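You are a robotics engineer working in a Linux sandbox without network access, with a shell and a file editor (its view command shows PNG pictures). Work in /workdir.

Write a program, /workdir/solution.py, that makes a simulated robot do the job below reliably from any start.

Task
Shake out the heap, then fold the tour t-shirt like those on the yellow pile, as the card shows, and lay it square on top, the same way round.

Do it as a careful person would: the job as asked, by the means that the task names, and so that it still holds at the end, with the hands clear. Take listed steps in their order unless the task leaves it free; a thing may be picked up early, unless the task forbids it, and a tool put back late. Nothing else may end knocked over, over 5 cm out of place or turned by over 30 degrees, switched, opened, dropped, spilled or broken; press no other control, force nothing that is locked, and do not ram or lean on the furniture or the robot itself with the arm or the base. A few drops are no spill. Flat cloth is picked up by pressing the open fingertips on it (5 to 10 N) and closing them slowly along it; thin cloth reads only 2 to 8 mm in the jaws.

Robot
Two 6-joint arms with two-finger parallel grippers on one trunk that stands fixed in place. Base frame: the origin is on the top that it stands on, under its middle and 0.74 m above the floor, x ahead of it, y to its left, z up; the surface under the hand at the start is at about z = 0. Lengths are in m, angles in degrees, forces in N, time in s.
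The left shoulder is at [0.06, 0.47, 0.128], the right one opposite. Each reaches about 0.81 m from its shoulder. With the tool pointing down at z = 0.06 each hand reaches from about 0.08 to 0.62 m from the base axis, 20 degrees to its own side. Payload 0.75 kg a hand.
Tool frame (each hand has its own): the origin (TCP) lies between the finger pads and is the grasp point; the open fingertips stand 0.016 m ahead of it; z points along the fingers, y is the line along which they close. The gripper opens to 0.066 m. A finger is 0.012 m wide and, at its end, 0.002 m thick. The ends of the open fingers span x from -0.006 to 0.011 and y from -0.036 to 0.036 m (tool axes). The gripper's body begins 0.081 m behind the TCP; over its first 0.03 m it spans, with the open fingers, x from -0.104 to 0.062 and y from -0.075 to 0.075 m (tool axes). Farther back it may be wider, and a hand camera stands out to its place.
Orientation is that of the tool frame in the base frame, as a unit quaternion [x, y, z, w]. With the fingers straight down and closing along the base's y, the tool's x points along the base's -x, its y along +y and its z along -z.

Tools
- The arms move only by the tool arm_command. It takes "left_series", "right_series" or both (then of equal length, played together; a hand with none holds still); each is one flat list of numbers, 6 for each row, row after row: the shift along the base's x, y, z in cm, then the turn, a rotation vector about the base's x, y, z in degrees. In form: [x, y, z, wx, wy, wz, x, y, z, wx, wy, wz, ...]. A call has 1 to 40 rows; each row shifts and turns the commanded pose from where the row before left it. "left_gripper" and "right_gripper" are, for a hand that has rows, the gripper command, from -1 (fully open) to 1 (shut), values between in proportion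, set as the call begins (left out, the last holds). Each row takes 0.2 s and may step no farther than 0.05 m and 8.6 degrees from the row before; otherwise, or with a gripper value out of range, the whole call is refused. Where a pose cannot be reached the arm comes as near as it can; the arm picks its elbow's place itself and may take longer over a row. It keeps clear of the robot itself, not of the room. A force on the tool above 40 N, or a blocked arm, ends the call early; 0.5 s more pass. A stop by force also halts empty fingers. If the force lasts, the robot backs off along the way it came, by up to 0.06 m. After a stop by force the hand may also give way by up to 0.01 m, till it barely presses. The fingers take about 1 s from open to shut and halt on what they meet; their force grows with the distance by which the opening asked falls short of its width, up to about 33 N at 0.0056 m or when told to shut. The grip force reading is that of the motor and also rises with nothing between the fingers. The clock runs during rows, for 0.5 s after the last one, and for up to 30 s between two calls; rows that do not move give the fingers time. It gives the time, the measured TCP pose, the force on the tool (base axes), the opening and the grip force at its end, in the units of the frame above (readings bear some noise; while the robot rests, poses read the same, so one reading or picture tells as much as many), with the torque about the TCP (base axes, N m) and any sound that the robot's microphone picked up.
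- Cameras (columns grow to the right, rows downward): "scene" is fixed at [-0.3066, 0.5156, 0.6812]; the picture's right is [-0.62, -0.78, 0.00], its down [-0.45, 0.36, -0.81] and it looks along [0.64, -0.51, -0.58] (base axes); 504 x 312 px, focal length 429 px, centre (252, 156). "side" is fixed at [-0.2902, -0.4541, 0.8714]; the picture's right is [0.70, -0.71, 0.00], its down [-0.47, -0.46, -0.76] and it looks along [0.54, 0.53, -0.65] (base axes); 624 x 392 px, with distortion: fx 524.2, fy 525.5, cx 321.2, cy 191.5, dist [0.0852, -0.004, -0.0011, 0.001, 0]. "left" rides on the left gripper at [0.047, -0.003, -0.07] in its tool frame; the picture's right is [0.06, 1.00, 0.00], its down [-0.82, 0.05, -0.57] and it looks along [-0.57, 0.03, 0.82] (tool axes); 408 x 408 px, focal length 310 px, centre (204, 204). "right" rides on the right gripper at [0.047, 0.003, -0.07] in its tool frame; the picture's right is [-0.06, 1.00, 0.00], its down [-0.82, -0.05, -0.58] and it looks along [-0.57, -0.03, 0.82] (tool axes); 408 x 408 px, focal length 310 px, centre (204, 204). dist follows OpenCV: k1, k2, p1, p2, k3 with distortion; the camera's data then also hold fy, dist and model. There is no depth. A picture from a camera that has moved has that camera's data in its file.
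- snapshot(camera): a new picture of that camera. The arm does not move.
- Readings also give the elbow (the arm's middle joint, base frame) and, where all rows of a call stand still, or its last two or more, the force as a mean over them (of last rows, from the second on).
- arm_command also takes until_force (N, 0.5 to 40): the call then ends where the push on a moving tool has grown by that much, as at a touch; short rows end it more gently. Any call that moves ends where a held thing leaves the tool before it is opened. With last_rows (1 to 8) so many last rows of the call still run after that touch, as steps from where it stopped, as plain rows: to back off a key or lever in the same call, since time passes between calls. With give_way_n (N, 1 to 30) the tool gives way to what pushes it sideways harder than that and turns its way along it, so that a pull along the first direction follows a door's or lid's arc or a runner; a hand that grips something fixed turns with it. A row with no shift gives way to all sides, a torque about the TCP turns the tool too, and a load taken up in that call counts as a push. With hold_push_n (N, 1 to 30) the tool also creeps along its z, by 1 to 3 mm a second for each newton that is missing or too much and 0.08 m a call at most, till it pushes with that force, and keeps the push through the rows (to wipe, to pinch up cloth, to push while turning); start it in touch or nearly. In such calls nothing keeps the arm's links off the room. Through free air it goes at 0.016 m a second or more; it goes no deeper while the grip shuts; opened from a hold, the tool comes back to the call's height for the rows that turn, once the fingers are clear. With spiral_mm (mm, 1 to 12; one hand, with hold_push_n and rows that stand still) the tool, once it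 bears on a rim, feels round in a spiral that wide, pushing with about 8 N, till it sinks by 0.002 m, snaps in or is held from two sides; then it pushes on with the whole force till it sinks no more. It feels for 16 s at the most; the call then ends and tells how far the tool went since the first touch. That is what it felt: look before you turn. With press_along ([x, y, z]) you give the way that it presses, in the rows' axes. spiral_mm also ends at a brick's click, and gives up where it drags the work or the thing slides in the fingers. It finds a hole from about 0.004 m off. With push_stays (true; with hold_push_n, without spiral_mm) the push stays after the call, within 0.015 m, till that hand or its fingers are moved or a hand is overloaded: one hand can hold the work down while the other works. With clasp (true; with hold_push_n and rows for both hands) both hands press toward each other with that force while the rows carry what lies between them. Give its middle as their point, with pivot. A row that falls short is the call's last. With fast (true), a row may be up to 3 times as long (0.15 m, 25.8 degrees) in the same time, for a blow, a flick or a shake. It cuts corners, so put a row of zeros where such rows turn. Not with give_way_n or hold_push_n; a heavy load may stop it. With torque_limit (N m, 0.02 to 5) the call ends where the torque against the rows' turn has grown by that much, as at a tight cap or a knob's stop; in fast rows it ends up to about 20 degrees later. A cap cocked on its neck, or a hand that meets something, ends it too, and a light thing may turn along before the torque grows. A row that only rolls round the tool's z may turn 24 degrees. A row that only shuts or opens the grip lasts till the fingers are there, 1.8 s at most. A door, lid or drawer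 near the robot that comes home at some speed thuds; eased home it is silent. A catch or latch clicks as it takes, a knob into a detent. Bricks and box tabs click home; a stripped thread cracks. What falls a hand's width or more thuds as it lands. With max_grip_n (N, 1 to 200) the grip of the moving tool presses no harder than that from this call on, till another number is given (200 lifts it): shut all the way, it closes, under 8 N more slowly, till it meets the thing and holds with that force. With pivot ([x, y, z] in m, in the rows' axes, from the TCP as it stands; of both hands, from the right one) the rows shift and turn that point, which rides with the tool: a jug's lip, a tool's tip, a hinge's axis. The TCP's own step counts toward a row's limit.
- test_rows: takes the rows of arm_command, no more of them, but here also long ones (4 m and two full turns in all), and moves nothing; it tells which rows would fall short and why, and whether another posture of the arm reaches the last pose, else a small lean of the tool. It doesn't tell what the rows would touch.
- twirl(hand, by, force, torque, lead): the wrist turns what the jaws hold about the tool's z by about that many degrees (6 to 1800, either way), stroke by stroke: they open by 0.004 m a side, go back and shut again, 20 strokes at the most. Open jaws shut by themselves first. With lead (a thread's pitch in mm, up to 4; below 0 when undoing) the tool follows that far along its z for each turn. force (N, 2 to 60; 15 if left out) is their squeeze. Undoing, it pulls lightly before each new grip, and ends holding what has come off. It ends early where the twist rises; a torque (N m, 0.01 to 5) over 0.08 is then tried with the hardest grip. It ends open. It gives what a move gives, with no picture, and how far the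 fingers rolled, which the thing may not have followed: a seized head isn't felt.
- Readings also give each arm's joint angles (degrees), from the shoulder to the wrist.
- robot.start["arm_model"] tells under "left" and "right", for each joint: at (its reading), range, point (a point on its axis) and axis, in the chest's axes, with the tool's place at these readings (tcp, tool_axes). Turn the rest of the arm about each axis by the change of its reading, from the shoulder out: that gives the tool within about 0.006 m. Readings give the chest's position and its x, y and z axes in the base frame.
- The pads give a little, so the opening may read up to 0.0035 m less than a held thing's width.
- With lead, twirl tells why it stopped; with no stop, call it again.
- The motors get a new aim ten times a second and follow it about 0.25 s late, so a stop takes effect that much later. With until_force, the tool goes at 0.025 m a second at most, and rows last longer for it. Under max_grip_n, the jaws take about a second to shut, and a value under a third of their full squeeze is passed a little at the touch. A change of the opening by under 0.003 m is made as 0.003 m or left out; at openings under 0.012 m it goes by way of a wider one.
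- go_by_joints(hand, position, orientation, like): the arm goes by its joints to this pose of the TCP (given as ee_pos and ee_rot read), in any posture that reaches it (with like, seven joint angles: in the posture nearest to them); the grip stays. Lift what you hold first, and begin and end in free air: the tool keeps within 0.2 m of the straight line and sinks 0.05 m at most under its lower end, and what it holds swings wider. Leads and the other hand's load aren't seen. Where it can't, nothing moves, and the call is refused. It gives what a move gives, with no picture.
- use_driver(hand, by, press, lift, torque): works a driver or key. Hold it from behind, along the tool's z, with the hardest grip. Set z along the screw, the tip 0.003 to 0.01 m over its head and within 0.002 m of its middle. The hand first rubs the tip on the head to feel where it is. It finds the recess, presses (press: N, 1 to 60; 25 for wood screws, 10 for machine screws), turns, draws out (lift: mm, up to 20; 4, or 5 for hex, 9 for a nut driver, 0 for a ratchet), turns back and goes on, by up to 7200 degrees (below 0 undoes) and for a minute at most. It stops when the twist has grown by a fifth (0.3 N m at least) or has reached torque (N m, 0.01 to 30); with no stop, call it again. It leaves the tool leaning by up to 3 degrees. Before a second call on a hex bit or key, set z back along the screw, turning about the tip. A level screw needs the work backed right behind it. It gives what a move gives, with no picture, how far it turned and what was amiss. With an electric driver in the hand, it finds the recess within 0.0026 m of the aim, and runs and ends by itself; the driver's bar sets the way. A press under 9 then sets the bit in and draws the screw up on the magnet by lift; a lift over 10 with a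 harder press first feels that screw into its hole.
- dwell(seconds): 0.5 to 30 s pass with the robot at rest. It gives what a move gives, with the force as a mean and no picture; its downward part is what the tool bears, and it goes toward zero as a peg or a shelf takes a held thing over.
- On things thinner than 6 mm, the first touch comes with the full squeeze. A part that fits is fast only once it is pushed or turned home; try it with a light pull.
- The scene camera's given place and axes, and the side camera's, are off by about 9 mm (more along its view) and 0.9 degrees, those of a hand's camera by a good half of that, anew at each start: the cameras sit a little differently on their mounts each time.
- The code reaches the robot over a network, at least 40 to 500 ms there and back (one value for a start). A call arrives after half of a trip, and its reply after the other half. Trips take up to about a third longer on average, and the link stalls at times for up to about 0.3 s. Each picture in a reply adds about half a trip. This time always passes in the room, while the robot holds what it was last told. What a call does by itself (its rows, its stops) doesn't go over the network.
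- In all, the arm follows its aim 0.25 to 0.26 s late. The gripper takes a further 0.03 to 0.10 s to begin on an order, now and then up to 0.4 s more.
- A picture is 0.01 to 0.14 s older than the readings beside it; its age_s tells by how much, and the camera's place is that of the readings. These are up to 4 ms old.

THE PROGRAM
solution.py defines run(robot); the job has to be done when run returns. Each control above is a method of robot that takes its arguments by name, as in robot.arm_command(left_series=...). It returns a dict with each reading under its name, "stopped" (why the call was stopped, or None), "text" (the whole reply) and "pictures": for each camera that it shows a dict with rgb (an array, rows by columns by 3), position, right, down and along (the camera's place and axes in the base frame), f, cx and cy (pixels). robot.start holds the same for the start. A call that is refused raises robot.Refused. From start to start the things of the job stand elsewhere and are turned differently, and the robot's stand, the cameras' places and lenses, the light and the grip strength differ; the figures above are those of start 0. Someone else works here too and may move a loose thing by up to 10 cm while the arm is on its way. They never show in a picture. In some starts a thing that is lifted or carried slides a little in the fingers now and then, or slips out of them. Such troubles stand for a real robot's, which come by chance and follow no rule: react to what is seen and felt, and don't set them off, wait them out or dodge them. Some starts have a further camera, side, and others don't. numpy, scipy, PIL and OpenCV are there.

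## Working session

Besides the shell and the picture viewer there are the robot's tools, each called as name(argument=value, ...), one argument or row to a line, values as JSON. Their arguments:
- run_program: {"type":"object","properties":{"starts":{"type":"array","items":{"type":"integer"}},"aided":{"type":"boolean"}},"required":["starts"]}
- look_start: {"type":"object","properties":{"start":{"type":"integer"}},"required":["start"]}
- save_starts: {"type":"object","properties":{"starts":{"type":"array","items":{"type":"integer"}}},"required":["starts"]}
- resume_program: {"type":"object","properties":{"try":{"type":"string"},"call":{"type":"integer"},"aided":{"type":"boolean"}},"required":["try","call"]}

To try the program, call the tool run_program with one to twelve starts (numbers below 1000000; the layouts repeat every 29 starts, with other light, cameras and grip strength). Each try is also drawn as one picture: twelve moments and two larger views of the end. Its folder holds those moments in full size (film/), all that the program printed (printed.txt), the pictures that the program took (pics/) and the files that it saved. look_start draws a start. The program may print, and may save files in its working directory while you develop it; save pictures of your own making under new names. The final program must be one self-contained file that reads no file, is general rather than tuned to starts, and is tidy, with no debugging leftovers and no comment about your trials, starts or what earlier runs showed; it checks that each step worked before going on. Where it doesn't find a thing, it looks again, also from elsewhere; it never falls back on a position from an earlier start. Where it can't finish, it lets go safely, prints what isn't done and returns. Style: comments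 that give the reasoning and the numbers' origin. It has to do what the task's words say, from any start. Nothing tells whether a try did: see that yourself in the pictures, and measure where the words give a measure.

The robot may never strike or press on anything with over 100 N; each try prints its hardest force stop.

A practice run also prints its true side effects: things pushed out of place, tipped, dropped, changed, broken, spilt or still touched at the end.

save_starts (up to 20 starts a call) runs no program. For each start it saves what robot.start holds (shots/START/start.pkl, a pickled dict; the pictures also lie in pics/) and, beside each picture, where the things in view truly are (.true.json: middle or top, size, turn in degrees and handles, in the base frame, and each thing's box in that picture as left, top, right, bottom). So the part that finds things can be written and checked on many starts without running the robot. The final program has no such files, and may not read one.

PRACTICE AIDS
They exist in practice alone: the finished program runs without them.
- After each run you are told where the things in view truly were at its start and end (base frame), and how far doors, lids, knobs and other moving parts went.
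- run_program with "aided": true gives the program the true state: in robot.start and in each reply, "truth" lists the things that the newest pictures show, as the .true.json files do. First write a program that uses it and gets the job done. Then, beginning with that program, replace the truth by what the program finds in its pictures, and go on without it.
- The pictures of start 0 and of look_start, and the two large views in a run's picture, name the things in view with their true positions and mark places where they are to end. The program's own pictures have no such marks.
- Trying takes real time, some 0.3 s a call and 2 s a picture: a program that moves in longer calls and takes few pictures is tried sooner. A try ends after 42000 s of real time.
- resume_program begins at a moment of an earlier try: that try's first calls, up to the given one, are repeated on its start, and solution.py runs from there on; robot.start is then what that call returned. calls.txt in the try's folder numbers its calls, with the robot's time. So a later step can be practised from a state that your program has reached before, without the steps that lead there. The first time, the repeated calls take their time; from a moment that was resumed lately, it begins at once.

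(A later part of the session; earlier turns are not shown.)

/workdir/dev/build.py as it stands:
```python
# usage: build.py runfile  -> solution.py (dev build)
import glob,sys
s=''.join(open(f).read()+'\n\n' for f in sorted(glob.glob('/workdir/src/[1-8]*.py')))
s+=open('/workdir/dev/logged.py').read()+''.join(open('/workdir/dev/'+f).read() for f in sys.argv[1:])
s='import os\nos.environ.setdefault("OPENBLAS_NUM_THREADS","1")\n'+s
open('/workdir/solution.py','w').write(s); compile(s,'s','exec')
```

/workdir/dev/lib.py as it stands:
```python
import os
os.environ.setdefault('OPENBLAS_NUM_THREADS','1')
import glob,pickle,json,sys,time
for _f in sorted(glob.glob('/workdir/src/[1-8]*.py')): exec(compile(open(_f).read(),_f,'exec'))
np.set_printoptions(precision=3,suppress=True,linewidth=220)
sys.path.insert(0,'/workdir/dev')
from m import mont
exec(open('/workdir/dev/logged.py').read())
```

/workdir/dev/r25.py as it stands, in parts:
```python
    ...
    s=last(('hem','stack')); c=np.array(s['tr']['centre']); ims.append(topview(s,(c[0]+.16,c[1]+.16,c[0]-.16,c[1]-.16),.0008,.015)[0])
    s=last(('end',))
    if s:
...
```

```bash
cd /workdir/dev; sed -i 's/^LANES=.*/LANES={58:{},59:B_,60:A_,61:{**A_,**B_},62:{},64:B_,67:{},73:B_,77:A_,82:{**A_,**B_},84:{},85:B_}/' goF.py; python3 build.py goF.py; rm -rf ../src_F; cp -r ../src ../src_F
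tail -c 600 ../solution.py
```

```text
attempt(J,S,K,n>0); R.note('say','DONE'); return
        except TimeoutError as x: R.note('say','END '+str(x)); return
        except (Trouble,R.Refused,ValueError,IndexError) as x:
            import traceback
            R.note('trouble',text=str(x),tb=traceback.format_exc()); J.stage='spread'
def run(robot):
    import traceback
    cv2.setNumThreads(1)
    R=Logged(robot); R.until=time.time()+200*60; V=LANES.get(int(os.getcwd().split('start')[-1].split('_')[0]),{}); globals().update(V); R.note('variant',V=V)
    try: job(R)
    except Exception: R.note('error',text=traceback.format_exc())
```

run_program(
  starts=[58,59,60,61,62,64,67,73,77,82,84,85],
  aided=true,
)

```text
start 58: the program ran to its end; ended at 402 s after 209 calls; force stops 1, the hardest at 59 N; side effects: tour tee is still touched; picture: runs/022_start58/film.png
truly, at the start (base frame, m): tour t-shirt middle [0.127, 0.139, 0.035], its own corners (two of the hem, then the upper outer ends) [[0.102, 0.199, 0.001], [0.149, 0.148, 0.001], [0.115, 0.033, 0.002], [0.087, 0.115, 0.001]], the middle of its top edge [0.106, 0.124, 0.078], 17% lying open; orange patch plug middle [0.278, -0.539, 0.007], turned 11.0 degrees; orange patch plug middle [0.242, -0.539, 0.007], turned 172.0 degrees; red patch plug middle [0.203, -0.539, 0.007], turned 8.0 degrees; orange patch lead middle [0.26, -0.65, 0.003]; red patch plug middle [0.167, -0.539, 0.007], turned 155.0 degrees; red patch lead middle [0.185, -0.65, 0.003]; folding card middle [0.556, -0.136, 0.133], turned -95.0 degrees; folded tour t-shirt middle [0.061, -0.228, 0.031], turned -74.0 degrees
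truly, at the end (base frame, m): tour t-shirt middle [0.325, 0.206, 0.009], its own corners (two of the hem, then the upper outer ends) [[0.145, 0.036, 0.006], [0.173, 0.344, 0.002], [0.449, 0.455, 0.005], [0.376, -0.047, 0.016]], the middle of its top edge [0.333, 0.221, 0.006], 61% lying open; folding card middle [0.556, -0.136, 0.133], turned -95.0 degrees; folded tour t-shirt middle [0.062, -0.224, 0.031], turned -74.0 degrees; folded tour t-shirt middle [0.058, -0.233, 0.01], turned -77.0 degrees

start 59: the program ran to its end; ended at 411 s after 175 calls; force stops 0; side effects: tour tee is still touched; picture: runs/022_start59/film.png
truly, at the start (base frame, m): tour t-shirt middle [0.186, 0.163, 0.036], its own corners (two of the hem, then the upper outer ends) [[0.259, 0.159, 0.003], [0.174, 0.142, 0.02], [0.17, 0.264, 0.001], [0.24, 0.086, 0.001]], the middle of its top edge [0.093, 0.211, 0.003], 17% lying open; orange patch plug middle [0.328, -0.489, 0.007], turned 11.0 degrees; orange patch plug middle [0.292, -0.489, 0.007], turned 172.0 degrees; red patch plug middle [0.253, -0.489, 0.007], turned 8.0 degrees; orange patch lead middle [0.31, -0.6, 0.003]; red patch plug middle [0.217, -0.489, 0.007], turned 155.0 degrees; red patch lead middle [0.235, -0.6, 0.003]; folded tour t-shirt middle [0.168, -0.239, 0.031], turned -118.0 degrees; folded tour t-shirt middle [0.16, -0.242, 0.01], turned -121.0 degrees
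truly, at the end (base frame, m): tour t-shirt middle [0.296, 0.169, 0.004], its own corners (two of the hem, then the upper outer ends) [[0.486, -0.023, 0.008], [0.189, -0.075, 0.002], [0.011, 0.224, 0.003], [0.527, 0.325, 0.009]], the middle of its top edge [0.254, 0.374, 0.003], 92% lying open; folding card middle [0.602, 0.021, 0.133], turned -94.0 degrees; folded tour t-shirt middle [0.168, -0.239, 0.031], turned -118.0 degrees; folded tour t-shirt middle [0.16, -0.242, 0.01], turned -121.0 degrees

start 60: the program ran to its end; ended at 371 s after 204 calls; force stops 0; side effects: tour tee is still touched; picture: runs/022_start60/film.png
truly, at the start (base frame, m): tour t-shirt middle [0.186, 0.163, 0.036], its own corners (two of the hem, then the upper outer ends) [[0.259, 0.159, 0.003], [0.174, 0.142, 0.02], [0.17, 0.264, 0.001], [0.24, 0.086, 0.001]], the middle of its top edge [0.093, 0.211, 0.003], 17% lying open; orange patch plug middle [0.328, -0.489, 0.007], turned 11.0 degrees; orange patch plug middle [0.292, -0.489, 0.007], turned 172.0 degrees; red patch plug middle [0.253, -0.489, 0.007], turned 8.0 degrees; orange patch lead middle [0.31, -0.6, 0.003]; red patch plug middle [0.217, -0.489, 0.007], turned 155.0 degrees; red patch lead middle [0.235, -0.6, 0.003]; folded tour t-shirt middle [0.12, -0.251, 0.031], turned -95.0 degrees; folded tour t-shirt middle [0.114, -0.257, 0.01], turned -98.0 degrees; folding card middle [0.629, -0.109, 0.133], turned -87.0 degrees
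truly, at the end (base frame, m): tour t-shirt middle [0.295, -0.022, 0.011], its own corners (two of the hem, then the upper outer ends) [[0.31, 0.073, 0.006], [0.257, 0.07, 0.01], [0.353, 0.029, 0.006], [0.239, 0.018, 0.011]], the middle of its top edge [0.276, 0.103, 0.002], 27% lying open; folding card middle [0.629, -0.109, 0.133], turned -87.0 degrees; folded tour t-shirt middle [0.12, -0.251, 0.031], turned -95.0 degrees; folded tour t-shirt middle [0.114, -0.257, 0.01], turned -98.0 degrees

start 61: the program ran to its end; ended at 442 s after 213 calls; force stops 0; side effects: tour tee is still touched; picture: runs/022_start61/film.png
truly, at the start (base frame, m): tour t-shirt middle [0.194, 0.177, 0.036], its own corners (two of the hem, then the upper outer ends) [[0.121, 0.181, 0.003], [0.206, 0.198, 0.02], [0.21, 0.076, 0.001], [0.14, 0.254, 0.001]], the middle of its top edge [0.287, 0.129, 0.003], 17% lying open; orange patch plug middle [0.328, -0.489, 0.007], turned 11.0 degrees; orange patch plug middle [0.292, -0.489, 0.007], turned 172.0 degrees; red patch plug middle [0.253, -0.489, 0.007], turned 8.0 degrees; orange patch lead middle [0.31, -0.6, 0.003]; red patch plug middle [0.217, -0.489, 0.007], turned 155.0 degrees; red patch lead middle [0.235, -0.6, 0.003]; folded tour t-shirt middle [0.153, -0.239, 0.031], turned -97.0 degrees; folded tour t-shirt middle [0.147, -0.244, 0.01], turned -99.0 degrees
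truly, at the end (base frame, m): tour t-shirt middle [0.311, 0.15, 0.005], its own corners (two of the hem, then the upper outer ends) [[0.167, -0.078, 0.002], [0.444, -0.084, 0.005], [0.565, 0.282, 0.018], [0.043, 0.229, 0.001]], the middle of its top edge [0.299, 0.356, 0.002], 93% lying open; folding card middle [0.632, -0.092, 0.133], turned -87.0 degrees; folded tour t-shirt middle [0.153, -0.239, 0.031], turned -97.0 degrees; folded tour t-shirt middle [0.147, -0.244, 0.01], turned -99.0 degrees; orange patch plug middle [0.328, -0.489, 0.007], turned 11.0 degrees

start 62: the program ran to its end; ended at 401 s after 207 calls; force stops 0; side effects: tour tee is still touched; picture: runs/022_start62/film.png
truly, at the start (base frame, m): tour t-shirt middle [0.203, 0.151, 0.035], its own corners (two of the hem, then the upper outer ends) [[0.228, 0.091, 0.001], [0.181, 0.142, 0.001], [0.215, 0.257, 0.002], [0.243, 0.175, 0.001]], the middle of its top edge [0.224, 0.166, 0.078], 17% lying open; orange patch plug middle [0.328, -0.489, 0.007], turned 11.0 degrees; orange patch plug middle [0.292, -0.489, 0.007], turned 172.0 degrees; red patch plug middle [0.253, -0.489, 0.007], turned 8.0 degrees; orange patch lead middle [0.31, -0.6, 0.003]; red patch plug middle [0.217, -0.489, 0.007], turned 155.0 degrees; red patch lead middle [0.235, -0.6, 0.003]; folded tour t-shirt middle [0.156, -0.243, 0.031], turned -81.0 degrees; folded tour t-shirt middle [0.152, -0.25, 0.01], turned -84.0 degrees
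truly, at the end (base frame, m): tour t-shirt middle [0.305, -0.001, 0.012], its own corners (two of the hem, then the upper outer ends) [[0.337, 0.078, 0.021], [0.244, 0.056, 0.006], [0.357, 0.054, 0.005], [0.287, 0.028, 0.015]], the middle of its top edge [0.325, 0.124, 0.004], 27% lying open; folding card middle [0.604, -0.077, 0.133], turned -85.0 degrees; folded tour t-shirt middle [0.156, -0.243, 0.031], turned -81.0 degrees; folded tour t-shirt middle [0.152, -0.25, 0.01], turned -84.0 degrees

start 64: the program ran to its end; ended at 369 s after 190 calls; force stops 0; side effects: tour tee is still touched; picture: runs/022_start64/film.png
truly, at the start (base frame, m): tour t-shirt middle [0.194, 0.177, 0.036], its own corners (two of the hem, then the upper outer ends) [[0.121, 0.181, 0.003], [0.206, 0.198, 0.02], [0.21, 0.076, 0.001], [0.14, 0.254, 0.001]], the middle of its top edge [0.287, 0.129, 0.003], 17% lying open; orange patch plug middle [0.328, -0.489, 0.007], turned 11.0 degrees; orange patch plug middle [0.292, -0.489, 0.007], turned 172.0 degrees; red patch plug middle [0.253, -0.489, 0.007], turned 8.0 degrees; orange patch lead middle [0.31, -0.6, 0.003]; red patch plug middle [0.217, -0.489, 0.007], turned 155.0 degrees; red patch lead middle [0.235, -0.6, 0.003]; folded tour t-shirt middle [0.164, -0.195, 0.031], turned -83.0 degrees; folded tour t-shirt middle [0.159, -0.202, 0.01], turned -85.0 degrees
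truly, at the end (base frame, m): tour t-shirt middle [0.356, 0.269, 0.016], its own corners (two of the hem, then the upper outer ends) [[0.32, 0.524, 0.007], [0.315, 0.363, 0.016], [0.28, 0.088, 0.005], [0.295, 0.188, 0.018]], the middle of its top edge [0.417, 0.131, 0.002], 38% lying open; folding card middle [0.606, -0.083, 0.133], turned -98.0 degrees; folded tour t-shirt middle [0.164, -0.195, 0.031], turned -83.0 degrees; folded tour t-shirt middle [0.159, -0.202, 0.01], turned -85.0 degrees

start 67: the program ran to its end; ended at 357 s after 173 calls; force stops 0; side effects: tour tee is still touched; picture: runs/022_start67/film.png
truly, at the start (base frame, m): tour t-shirt middle [0.153, 0.101, 0.035], its own corners (two of the hem, then the upper outer ends) [[0.178, 0.041, 0.001], [0.131, 0.092, 0.001], [0.165, 0.207, 0.002], [0.193, 0.125, 0.001]], the middle of its top edge [0.174, 0.116, 0.078], 17% lying open; orange patch plug middle [0.278, -0.539, 0.007], turned 11.0 degrees; orange patch plug middle [0.242, -0.539, 0.007], turned 172.0 degrees; red patch plug middle [0.203, -0.539, 0.007], turned 8.0 degrees; orange patch lead middle [0.26, -0.65, 0.003]; red patch plug middle [0.167, -0.539, 0.007], turned 155.0 degrees; red patch lead middle [0.185, -0.65, 0.003]; folded tour t-shirt middle [0.138, -0.21, 0.031], turned -76.0 degrees; folded tour t-shirt middle [0.134, -0.217, 0.01], turned -78.0 degrees
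truly, at the end (base frame, m): tour t-shirt middle [0.353, 0.326, 0.013], its own corners (two of the hem, then the upper outer ends) [[0.282, 0.092, 0.002], [0.329, 0.142, 0.009], [0.464, 0.389, 0.016], [0.331, 0.298, 0.021]], the middle of its top edge [0.338, 0.551, 0.02], 43% lying open; folded tour t-shirt middle [0.138, -0.21, 0.031], turned -76.0 degrees; folded tour t-shirt middle [0.134, -0.217, 0.01], turned -78.0 degrees; folding card middle [0.584, -0.052, 0.133], turned -93.0 degrees

start 73: the program ran to its end; ended at 395 s after 217 calls; force stops 1, the hardest at 55 N; side effects: tour tee is still touched; picture: runs/022_start73/film.png
truly, at the start (base frame, m): tour t-shirt middle [0.186, 0.163, 0.036], its own corners (two of the hem, then the upper outer ends) [[0.259, 0.159, 0.003], [0.174, 0.142, 0.02], [0.17, 0.264, 0.001], [0.24, 0.086, 0.001]], the middle of its top edge [0.093, 0.211, 0.003], 17% lying open; orange patch plug middle [0.328, -0.489, 0.007], turned 11.0 degrees; orange patch plug middle [0.292, -0.489, 0.007], turned 172.0 degrees; red patch plug middle [0.253, -0.489, 0.007], turned 8.0 degrees; orange patch lead middle [0.31, -0.6, 0.003]; red patch plug middle [0.217, -0.489, 0.007], turned 155.0 degrees; red patch lead middle [0.235, -0.6, 0.003]; folded tour t-shirt middle [0.117, -0.196, 0.031], turned -74.0 degrees; folded tour t-shirt middle [0.113, -0.204, 0.01], turned -76.0 degrees
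truly, at the end (base frame, m): tour t-shirt middle [0.35, 0.218, 0.008], its own corners (two of the hem, then the upper outer ends) [[0.173, 0.066, 0.002], [0.2, 0.395, 0.002], [0.466, 0.445, 0.016], [0.41, -0.052, 0.009]], the middle of its top edge [0.34, 0.219, 0.02], 62% lying open; folding card middle [0.634, -0.079, 0.133], turned -90.0 degrees; folded tour t-shirt middle [0.118, -0.194, 0.031], turned -74.0 degrees; folded tour t-shirt middle [0.114, -0.201, 0.01], turned -76.0 degrees

start 77: the program ran to its end; ended at 347 s after 169 calls; force stops 0; side effects: tour tee is still touched; picture: runs/022_start77/film.png
truly, at the start (base frame, m): tour t-shirt middle [0.203, 0.101, 0.035], its own corners (two of the hem, then the upper outer ends) [[0.228, 0.041, 0.001], [0.181, 0.092, 0.001], [0.215, 0.207, 0.002], [0.243, 0.125, 0.001]], the middle of its top edge [0.224, 0.116, 0.078], 17% lying open; orange patch plug middle [0.328, -0.539, 0.007], turned 11.0 degrees; orange patch plug middle [0.292, -0.539, 0.007], turned 172.0 degrees; red patch plug middle [0.253, -0.539, 0.007], turned 8.0 degrees; red patch plug middle [0.217, -0.539, 0.007], turned 155.0 degrees; orange patch lead middle [0.31, -0.65, 0.003]; red patch lead middle [0.235, -0.65, 0.003]; folded tour t-shirt middle [0.168, -0.209, 0.031], turned -84.0 degrees; folded tour t-shirt middle [0.164, -0.216, 0.01], turned -87.0 degrees; folding card middle [0.614, -0.157, 0.133], turned -95.0 degrees
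truly, at the end (base frame, m): tour t-shirt middle [0.355, 0.183, 0.006], its own corners (two of the hem, then the upper outer ends) [[0.35, -0.063, 0.012], [0.239, 0.167, 0.003], [0.468, 0.454, 0.009], [0.169, 0.072, 0.002]], the middle of its top edge [0.287, 0.328, 0.002], 55% lying open; folding card middle [0.614, -0.157, 0.133], turned -95.0 degrees; folded tour t-shirt middle [0.168, -0.209, 0.031], turned -84.0 degrees; folded tour t-shirt middle [0.164, -0.216, 0.01], turned -87.0 degrees

start 82: the program ran to its end; ended at 351 s after 219 calls; force stops 1, the hardest at 61 N; side effects: none; picture: runs/022_start82/film.png
truly, at the start (base frame, m): tour t-shirt middle [0.203, 0.151, 0.035], its own corners (two of the hem, then the upper outer ends) [[0.228, 0.091, 0.001], [0.181, 0.142, 0.001], [0.215, 0.257, 0.002], [0.243, 0.175, 0.001]], the middle of its top edge [0.224, 0.166, 0.078], 17% lying open; orange patch plug middle [0.328, -0.489, 0.007], turned 11.0 degrees; orange patch plug middle [0.292, -0.489, 0.007], turned 172.0 degrees; red patch plug middle [0.253, -0.489, 0.007], turned 8.0 degrees; orange patch lead middle [0.31, -0.6, 0.003]; red patch plug middle [0.217, -0.489, 0.007], turned 155.0 degrees; red patch lead middle [0.235, -0.6, 0.003]; folded tour t-shirt middle [0.155, -0.215, 0.031], turned -74.0 degrees; folded tour t-shirt middle [0.151, -0.222, 0.01], turned -76.0 degrees
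truly, at the end (base frame, m): tour t-shirt middle [0.351, 0.321, 0.015], its own corners (two of the hem, then the upper outer ends) [[0.319, 0.184, 0.002], [0.355, 0.087, 0.01], [0.445, 0.197, 0.009], [0.37, 0.358, 0.013]], the middle of its top edge [0.325, 0.352, 0.01], 33% lying open; folded tour t-shirt middle [0.155, -0.21, 0.031], turned -73.0 degrees; folded tour t-shirt middle [0.151, -0.218, 0.01], turned -76.0 degrees; folding card middle [0.644, 0.054, 0.133], turned -90.0 degrees; orange patch plug middle [0.328, -0.489, 0.007], turned 11.0 degrees; orange patch plug middle [0.292, -0.489, 0.007], turned 172.0 degrees; red patch plug middle [0.253, -0.489, 0.007], turned 8.0 degrees

start 84: the program ran to its end; ended at 384 s after 232 calls; force stops 2, the hardest at 51 N; side effects: tour tee is still touched; picture: runs/022_start84/film.png
truly, at the start (base frame, m): tour t-shirt middle [0.194, 0.177, 0.036], its own corners (two of the hem, then the upper outer ends) [[0.121, 0.181, 0.003], [0.206, 0.198, 0.02], [0.21, 0.076, 0.001], [0.14, 0.254, 0.001]], the middle of its top edge [0.287, 0.129, 0.003], 17% lying open; orange patch plug middle [0.328, -0.489, 0.007], turned 11.0 degrees; orange patch plug middle [0.292, -0.489, 0.007], turned 172.0 degrees; red patch plug middle [0.253, -0.489, 0.007], turned 8.0 degrees; orange patch lead middle [0.31, -0.6, 0.003]; red patch plug middle [0.217, -0.489, 0.007], turned 155.0 degrees; red patch lead middle [0.235, -0.6, 0.003]; folded tour t-shirt middle [0.177, -0.241, 0.031], turned -81.0 degrees; folded tour t-shirt middle [0.172, -0.248, 0.01], turned -84.0 degrees
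truly, at the end (base frame, m): tour t-shirt middle [0.326, 0.169, 0.246], its own corners (two of the hem, then the upper outer ends) [[0.305, 0.111, 0.128], [0.317, -0.11, 0.371], [0.317, 0.064, 0.037], [0.323, 0.391, 0.376]], the middle of its top edge [0.321, 0.322, 0.148], 22% lying open; folded tour t-shirt middle [0.181, -0.237, 0.031], turned -80.0 degrees; folded tour t-shirt middle [0.175, -0.245, 0.01], turned -83.0 degrees; folding card middle [0.597, -0.015, 0.133], turned -87.0 degrees

start 85: the program ran to its end; ended at 384 s after 212 calls; force stops 0; side effects: none; picture: runs/022_start85/film.png
truly, at the start (base frame, m): tour t-shirt middle [0.203, 0.101, 0.035], its own corners (two of the hem, then the upper outer ends) [[0.228, 0.041, 0.001], [0.181, 0.092, 0.001], [0.215, 0.207, 0.002], [0.243, 0.125, 0.001]], the middle of its top edge [0.224, 0.116, 0.078], 17% lying open; orange patch plug middle [0.328, -0.539, 0.007], turned 11.0 degrees; orange patch plug middle [0.292, -0.539, 0.007], turned 172.0 degrees; red patch plug middle [0.253, -0.539, 0.007], turned 8.0 degrees; red patch plug middle [0.217, -0.539, 0.007], turned 155.0 degrees; orange patch lead middle [0.31, -0.65, 0.003]; red patch lead middle [0.235, -0.65, 0.003]; folded tour t-shirt middle [0.152, -0.238, 0.031], turned -73.0 degrees; folded tour t-shirt middle [0.148, -0.245, 0.01], turned -76.0 degrees; folding card middle [0.594, -0.106, 0.133], turned -99.0 degrees
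truly, at the end (base frame, m): tour t-shirt middle [0.307, 0.001, 0.013], its own corners (two of the hem, then the upper outer ends) [[0.31, 0.087, 0.007], [0.247, 0.081, 0.009], [0.347, 0.046, 0.014], [0.25, 0.048, 0.009]], the middle of its top edge [0.296, 0.133, 0.002], 27% lying open; folding card middle [0.594, -0.106, 0.133], turned -99.0 degrees; folded tour t-shirt middle [0.152, -0.238, 0.031], turned -73.0 degrees; folded tour t-shirt middle [0.148, -0.245, 0.01], turned -76.0 degrees
```

```bash
cd /workdir/dev; python3 rl.py 022
```

```text
== 58 wall 200 min sim 402: cal(1373,0.23) L[ 0.17] m0.20 37:P[l8.7] 278 55:P[l2.8] 524 70:P[r2.2] ENDS L[keep 0.57] s192 92:P[l2.2] L[ 0.77] m0.71 side 118:P[l2.2 r2.2] L[ 0.96] m1.16^r0.6 side 144:P[l2.2 r2.2] L[ 0.94] m1.02r0.8 m1.02r0.8 170:P[l2.8 r2.2] L[side- 0.70] m0.78 m0.78 189:P[l2.8 r2.2] L[side1 0.47] O472[171, 183, 195] 208:P[l4.0 r2.5] c[0, 0] L[hem 0.26] O244[186, 195, 196] pile1 244:P[l7.4 r8.4] off[11, 0] th39 out[-1, 6, 5, -3] L[laid 0.24] top43 off[26, 104] th33 out[0, -11, 33, 75] L[end 0.23] top40 STOP(stopped in row 5 (right hand): the force) off[31, 108] th31 out[3, -11, 33, 78] L[end2 0.24] top36 T(again) pile0 back 313:P[l6.8] 400 332:P[l2.5] 541 347:P[r1.9] ENDS L[keep 0.62] s-128 nr nr 373:P[l2.2] 481 388:P[r2.5] ENDS END wall
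== 59 wall 201 min sim 411: cal(1570,0.33) L[ 0.17] m0.18 41:P[l6.1] 230 62:P[l4.8] 488 77:P[r2.0] ENDS L[keep 0.47] s78 103:P[l2.4] 480 120:P[l2.7] 480 136:P[l2.7] 479 155:P[r6.1] ENDS L[keep 0.62] s190 178:P[l2.0] L[ 0.72] m0.57 sleeve 204:P[l2.4] 490 219:P[r2.7] ENDS L[keep 0.63] s247 242:P[l3.7] L[ 0.89] m0.62^ sleeve 274:P[l2.0] 527 289:P[r2.4] ENDS L[keep 0.59] s208 312:P[l2.7] L[ 0.86] m0.65r2.0 side 338:P[l2.7 r0.0] L[ 0.88] m0.62 side 354:P[l2.7 r1.7] L[ 0.89] m0.70 side 380:P[l2.7 r2.7] L[ 0.91] m1.02r1.5 side 411:P[l2.4 r2.4] END wall
== 60 wall 201 min sim 371: cal(1878,0.29) L[ 0.17] m0.17 26:P[l9.0] 235 42:P[l0.0] L[ 0.24] m0.27 54:P[l9.6] 165 70:P[l4.3] 435 86:P[l3.7] 473 102:P[l3.4] 500 114:P[r2.2] ENDS L[keep 0.58] s-168 nr 134:P[l2.8] 486 147:P[r1.5] ENDS L[keep 0.62] s-239 167:P[l3.1] 504 180:P[r1.9] ENDS L[keep 0.53] s-132 202:P[l3.1] 489 215:P[r2.2] ENDS L[keep 0.63] s241 234:P[l2.5] L[ 0.82] m0.68^ sleeve 259:P[l1.9] 519 272:P[r2.2] ENDS L[keep 0.61] s219 291:P[l2.5] L[ 0.77] m0.50 side 314:P[l2.5 r2.2] L[ 0.93] m1.08r0.9 m1.08r0.9 336:P[l2.8 r2.2] L[side- 0.71] m0.67 m0.67 351:P[l2.2 r2.5] L[side1 0.50] O473[174, 192, 204] 365:P[l3.4 r3.1] c[-2, 19] END wall
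== 61 wall 201 min sim 442: cal(1632,0.33) L[ 0.17] m0.17 26:P[l10.2] 249 40:P[l2.7] 528 54:P[r2.4] ENDS L[keep 0.59] s211 73:P[l2.7] L[ 0.82] m0.78^ side 96:P[l2.1 r3.6] L[ 0.89] m0.75^ side 118:P[l2.4 r3.6] L[ 0.91] m0.79^ side 141:P[l2.4 r3.3] L[ 0.93] m0.80^r2.4 side 164:P[l2.4 r3.3] L[ 0.92] m0.71^r2.2 side 186:P[l2.4 r2.7] L[ 0.95] m0.88^r1.6 side 209:P[l2.7 r2.7] L[ 0.95] m1.06^r1.3 side 236:P[l1.8 r2.1] L[ 0.89] m0.99r2.2 side 259:P[l3.0 r2.1] L[ 0.92] m1.13r1.7 sleeve 281:P[l2.4] 510 295:P[r2.4] ENDS L[keep 0.67] s194 314:P[l2.7] L[ 0.91] m0.82^r1.4 side 336:P[l2.7 r1.8] L[ 0.91] m0.97r1.2 side 359:P[l2.4 r2.7] L[ 0.92] m0.97r2.6 side 382:P[l2.4 r2.4] L[ 0.95] m0.98r1.6 side 410:P[l2.4 r2.4] L[ 0.90] m0.88^r2.2 side 432:P[l3.3 r2.4] END wall
== 62 wall 201 min sim 401: cal(1661,0.30) L[ 0.17] m0.17 29:P[l8.8] 223 44:P[l2.4] 489 58:P[r2.6] ENDS L[keep 0.61] s-134 89:P[l4.4] 476 103:P[r2.2] ENDS L[keep 0.58] s213 123:P[l2.6] L[ 0.71] m0.56^ sleeve 147:P[l2.4] 500 160:P[r3.1] ENDS L[keep 0.58] s176 180:P[l1.8] L[ 0.80] m0.56 sleeve 204:P[l2.6] 491 216:P[r2.9] ENDS L[keep 0.66] s208 236:P[l2.0] L[ 0.83] m0.75^ side 260:P[l3.5 r2.2] L[ 0.85] m0.55 side 288:P[l2.6 r2.2] L[ 0.80] m0.75^ side 312:P[l3.1 r2.4] L[ 0.94] m1.05r1.1 m1.05r1.1 335:P[l2.9 r2.4] L[side- 0.70] m0.68 m0.68 352:P[l2.4 r2.4] L[side1 0.49] O472[181, 192, 210] 371:P[l2.6 r2.6] c[6, 11] L[hem 0.28] O257[194, 201, 205] pile1 401:P[l46.9 r46.9] END wall
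== 64 wall 201 min sim 368: cal(1553,0.28) L[ 0.17] m0.16 25:P[l8.7] 252 40:P[l3.5] 486 54:P[l2.5] 513 66:P[r3.1] ENDS L[keep 0.57] s-168 88:P[l3.7] 484 100:P[r2.4] ENDS L[keep 0.65] s-265 123:P[l2.4] 490 135:P[r2.1] ENDS L[keep 0.56] s-116 157:P[l2.6] 509 170:P[r2.7] ENDS L[keep 0.62] s227 190:P[l2.5] L[ 0.75] m0.54^ sleeve 213:P[l2.4] 480 226:P[r2.3] ENDS L[keep 0.63] s-224 nr 249:P[l3.1] 492 261:P[r2.3] ENDS L[keep 0.50] s41 289:P[l4.3] 488 301:P[r2.2] ENDS L[keep 0.49] s-57 324:P[l2.5] 466 344:P[l4.6] 463 358:P[l3.1] 466 368:P[r33.9] END wall
== 67 wall 202 min sim 356: cal(1555,0.30) L[ 0.17] m0.17 33:P[l9.9] 247 48:P[l2.3] 519 62:P[r2.5] ENDS L[keep 0.55] s-124 84:P[l3.4] 468 98:P[r3.2] ENDS L[keep 0.61] s-224 121:P[l2.5] 499 134:P[r2.5] ENDS L[keep 0.52] s-79 157:P[l2.7] 482 171:P[r2.9] ENDS L[keep 0.66] s-251 nr 195:P[l2.7] 421 211:P[l2.5] 461 227:P[l2.9] 441 245:P[r4.2] ENDS L[keep 0.55] s120 266:P[l1.9] L[ 0.61] m0.39 sleeve 289:P[l2.5] 472 303:P[r2.1] ENDS L[keep 0.54] s142 323:P[l1.9] L[ 0.71] m0.38 tip 348:P[l2.5] END wall
== 73 wall 201 min sim 395: cal(1687,0.37) L[ 0.17] m0.19 33:P[l5.0] 235 48:P[l1.4] 520 61:P[r2.2] ENDS L[keep 0.54] s184 82:P[l2.2] L[ 0.83] m0.62 side 107:P[l2.5 r1.8] L[ 0.92] m0.90r2.3 side 131:P[l2.9 r2.9] L[ 0.92] m1.02r1.5 side 156:P[l2.9 r3.2] L[ 0.94] m1.03r0.9 m1.03r0.9 180:P[l2.5 r2.9] L[side- 0.70] m0.65 m0.65 201:P[l2.5 r2.5] L[side1 0.47] O476[168, 177, 200] 218:P[l4.0 r2.5] c[-7, 4] L[hem 0.27] O255[182, 193, 198] pile1 252:P[l6.5 r8.6] off[11, 14] th40 out[0, 3, 7, -4] L[laid 0.23] top57 off[9, 129] th31 out[1, -12, 14, 79] L[end 0.22] top46 STOP(stopped in row 5 (right hand): the force) off[12, 133] th31 out[3, -13, 10, 82] L[end2 0.22] top36 T(again) pile0 back 313:P[l7.9] 335 336:P[l4.7] 497 349:P[r2.2] ENDS L[keep 0.70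] s-193 373:P[l1.8] 495 386:P[r2.5] ENDS END wall
== 77 wall 200 min sim 345: cal(1457,0.26) L[ 0.17] m0.19 33:P[l8.4] 234 49:P[l2.4] 519 64:P[r2.2] ENDS L[keep 0.59] s-159 nr nr 88:P[l2.0] 461 102:P[r3.1] ENDS L[keep 0.69] s257 123:P[l2.2] L[ 0.90] m0.84 sleeve 150:P[l2.9] 473 164:P[r2.6] ENDS L[keep 0.35] s0 188:P[l4.2] 377 208:P[l6.2] 437 224:P[l3.7] 441 237:P[r2.0] ENDS L[keep 0.51] s-97 262:P[l2.2] 515 276:P[r2.4] ENDS L[keep 0.65] s-189 REACH 297:P[l34.1] L[ 0.65] m0.59 sleeve 312:P[l2.2] 461 330:P[r5.3] ENDS L[keep 0.55] s136 345:P[l66.0] END wall
== 82 wall 201 min sim 350: cal(1562,0.31) L[ 0.17] m0.19 27:P[l8.7] 252 41:P[l2.3] 535 54:P[r2.3] ENDS L[keep 0.53] s-138 75:P[l2.3] 458 88:P[r1.5] ENDS L[keep 0.66] s-238 nr 109:P[l1.9] 475 123:P[r2.3] ENDS L[keep 0.39] s-67 144:P[l2.7] 501 157:P[r2.3] ENDS L[keep 0.57] s186 176:P[l2.3] L[ 0.79] m0.59^ side 199:P[l2.3 r2.3] L[ 0.95] m1.11r0.9 m1.11r0.9 221:P[l2.7 r2.3] L[side- 0.72] m0.68 m0.68 236:P[l2.7 r2.3] L[side1 0.48] O476[174, 186, 201] 252:P[l4.2 r1.5] c[-10, -18] L[hem 0.27] O252[195, 204, 202] pile1 279:P[l8.4 r8.0] off[0, 0] th37 out[-1, 6, 5, -4] L[laid 0.25] top47 off[-1, 111] th31 out[0, -10, 9, 77] L[end 0.23] top42 STOP(stopped in row 5 (right hand): the force) off[4, 117] th30 out[5, -11, 9, 81] L[end2 0.23] top37 T(again) pile0 back 335:P[l8.4] 338 350:P[l30.4] END wall
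== 84 wall 202 min sim 384: cal(1523,0.25) L[ 0.17] m0.17 25:P[l9.7] 253 39:P[l2.5] 525 52:P[r2.5] ENDS L[keep 0.56] s199 74:P[l5.5] L[ 0.76] m0.52^ sleeve 95:P[l2.3] 515 108:P[r2.1] ENDS L[keep 0.61] s182 126:P[l3.0] L[ 0.84] m0.64 side 148:P[l3.7 r3.5] L[ 0.88] m0.74 side 175:P[l3.2 r3.0] L[ 0.88] m0.75r1.9 side 197:P[l2.3 r2.8] L[ 0.94] m0.96r1.0 m0.96r1.0 220:P[l2.3 r2.3] L[side- 0.72] m0.61 m0.61 235:P[l2.3 r3.0] L[side1 0.48] O472[173, 188, 204] 255:P[l2.1 r1.8] c[-10, 19] L[hem 0.28] O249[200, 202, 202] pile1 281:P[l8.5 r8.3] off[-3, 11] th34 out[1, 15, -2, -4] L[laid 0.26] top44 STOP(stopped in row 5 (right hand): the force) off[2, 23] th31 out[5, 12, 6, 1] L[end 0.26] top43 STOP(stopped in row 6 (right hand): the force) off[5, 35] th32 out[5, 7, 10, 11] L[end2 0.26] top42 T(again) pile0 back 337:P[l6.4] 328 353:P[l2.8] 463 367:P[l2.3] 500 380:P[r2.5] ENDS END wall
== 85 wall 200 min sim 384: cal(1296,0.32) L[ 0.17] m0.17 26:P[l9.5] 235 40:P[l2.4] 511 53:P[r2.9] ENDS L[keep 0.54] s-110 73:P[l2.2] 497 86:P[r2.6] ENDS L[keep 0.52] s-57 107:P[l2.4] 530 119:P[r3.3] ENDS L[keep 0.58] s-134 139:P[l1.8] 503 152:P[r2.2] ENDS L[keep 0.64] s225 174:P[l4.8] L[ 0.78] m0.60 sleeve 197:P[l1.5] 478 210:P[r3.1] ENDS L[keep 0.66] s210 229:P[l2.4] L[ 0.86] m0.65^r2.4 side 251:P[l3.1 r1.5] L[ 0.89] m0.84^r2.1 side 273:P[l2.6 r2.0] L[ 0.93] m1.15r1.2 side 296:P[l2.2 r2.4] L[ 0.97] m1.02r1.2 side 318:P[l2.4 r2.0] L[ 0.98] m1.17r0.6 m1.17r0.6 341:P[l2.6 r2.4] L[side- 0.74] m0.75 m0.75 355:P[l2.4 r2.6] L[side1 0.48] O473[176, 182, 200] 374:P[l3.7 r3.3] c[-3, 9] END wall
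```

```bash
cd /workdir/dev
cat r5.py; cat r26.py; cat r29.py
```

```text
# r5.py round "[starts]" : results of side lays (raw top views)
from r3 import *
def topview(s,box=(.62,.53,-.06,-.17),res=.001,z=.004,marks=True):
    x1,y1,x0,y0=box; sh=(int((x1-x0)/res),int((y1-y0)/res)); G=np.stack(np.meshgrid(x1-res*np.arange(sh[0]),y1-res*np.arange(sh[1]),indexing='ij'),-1); tot=np.zeros(sh,np.float32)+1e-9; im=np.zeros(sh+(3,),np.float32)
    for p in s['P']:
        if p.name not in HANDS: continue
        f=lambda a:p.onto(a,np.array([x1,y1,z]),(0,-res,0),(-res,0,0),sh); ex=yellowness(p.rgb)-s['wood'][p.name]
        w=(f(shrink(ex>-.11,3).astype(np.float32))>.99)+1e-4*(f(np.ones(ex.shape,np.float32))>.99); w=w*np.exp(-12*length(G-p.pos[:2])/p.pos[2])*1e6
        wood=np.median(p.rgb[abs(ex)<.04][:,0]) if (abs(ex)<.04).any() else 150
        im+=w[...,None]*f(p.rgb)*(165/wood); tot+=w
    im=(im/tot[...,None])[...,::-1].clip(0,255).astype(np.uint8).copy(); q=lambda p:(int(round((y1-p[1])/res)),int(round((x1-p[0])/res)))
    if marks and s['tr'] and 'own_corners' in s['tr']:
        for i,c in enumerate(s['tr']['own_corners']+[s['tr']['neck']]): cv2.circle(im,q(c),3,[(0,0,255),(255,0,255),(255,0,0),(255,255,0),(255,255,255)][i],-1)
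    if marks:
        for sp in s.get('spots',{}).values(): a,b=tipsof(sp); cv2.line(im,q(a),q(b),(0,160,0),2)
    return im,q
if __name__=='__main__':
    ims=[]
    for n in eval(sys.argv[2]):
        for s in stages(n,sys.argv[1]):
            if s['stage']=='spread' and 'rep' in s and eval(sys.argv[3],{'o':s['tr']['lies_open'],'t':s['t']}):
                im,q=topview(s,res=.0015); cv2.putText(im,'%d t%.0f %.2f'%(n,s['t'],s['tr']['lies_open']),(3,18),0,.7,(255,255,255),2); ims.append(im)
    print(len(ims)); c=int(sys.argv[4]); mont(ims,'/workdir/view/a.jpg',c,min(450,int(2000/c)))
# r26.py round "[starts]" [t0 t1]: all looks of the spreading
from r5 import *
ims=[]; r=sys.argv[1]; t0,t1=map(float,sys.argv[3:5]) if len(sys.argv)>3 else (0,1e9)
for n in eval(sys.argv[2]):
    for s in stages(n,r):
        if s['stage'] not in('spread','keep','trail') or not t0<=s['t']<=t1: continue
        im,q=topview(s,(.58,.55,-.06,-.17),res=.0022)
        if 'lie' in s: cv2.polylines(im,[np.array([q(p) for p in s['lie'].place(SHIRT.corners)])],True,(255,255,255) if s['rep']['rec'] else (0,0,0),1)
        cv2.putText(im,'%d %s t%.0f %.2f'%(n,s['stage'][0],s['t'],s['tr']['lies_open'] if s['tr'] else 0),(3,18),0,.6,(255,255,255),2); ims.append(im)
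print(len(ims)); mont(ims,'/workdir/view/a.jpg',6,290)
# all diagonal lays: features in the hands' frame -> /tmp/keep.pkl
from rl import *
out=[]
for r in ('010','011','021'):
    for n in lanes(r):
        G=L(n,r); C=Calibration(['left','right','scene','side']); P=[]; rel=None; last=None; prev=None
        for k,t,w,a,rep in G:
            if k=='note' and a[0]=='cal': C.errors=rep['errors']; wood=rep['wood']
            if k=='note' and a[0]=='pile': pl=rep
            if k=='arm_command': P=[]
            if k=='snapshot': P.append(C.correct(Picture(a['camera'],rep['pictures'][a['camera']])))
            if k=='note' and a[0]=='release': rel=rep
            if k=='note' and a[0]=='look':
                if last is not None and 'next' not in last and a[1]!='trail': last['next']=(a[1],rep['truth']['lies_open'],t-last['t'])
                if a[1]=='keep':
                    T=Top([(p,yellowness(p.rgb)-wood[p.name]) for p in P],.003)
                    p=Pile.__new__(Pile); p.lie=Lie(pl['origin'],pl['way']); p.width,p.length,p.height=pl['size']
                    m=patches(T.yellow&~p.mask(.015))[0]
                    last=dict(r=r,n=n,t=t,mask=np.packbits(m),bare=np.packbits(T.bare),yellow=np.packbits(T.yellow),rgb=cv2.imencode('.jpg',T.rgb.clip(0,255).astype(np.uint8))[1],tr=rep['truth'],pose=rel['pose']); out.append(last)
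pickle.dump(out,open('/tmp/keep.pkl','wb')); print(len(out))
```

```bash
cd /workdir/dev; sed -i "s/s=last(('end',))/s=last(('laid',)) or last(('end',))/" r25.py; python3 r25.py 022 "[58,73,82,84]"
```

```text
58 size [0.207 0.232 0.039] corners [[91, 92, 25], [-92, 92, 14], [-73, -125, 9], [106, -108, 6]] own [[-11, 80, 11], [30, 101, 10], [-29, -12, 15], [52, 22, 10]] neck [[5, 93, 20]] top 42
73 size [0.209 0.234 0.036] corners [[98, 84, 45], [-68, 93, 8], [-73, -114, 7], [107, -117, 16]] own [[-34, 55, 14], [51, 49, 13], [-27, 3, 17], [58, 35, 13]] neck [[25, 93, 15]] top 52
82 size [0.21  0.234 0.033] corners [[90, 87, 28], [-85, 89, 8], [-80, -127, 16], [110, -115, 9]] own [[-5, 65, 17], [14, 71, 20], [-30, -4, 18], [40, 15, 11]] neck [[8, 99, 5]] top 40
84 size [0.209 0.233 0.033] corners [[94, 95, 32], [-87, 87, 16], [-87, -132, 9], [101, -113, 7]] own [[-42, 67, 14], [61, 57, 10], [-52, 13, 15], [39, 4, 21]] neck [[8, 94, 2]] top 37
```

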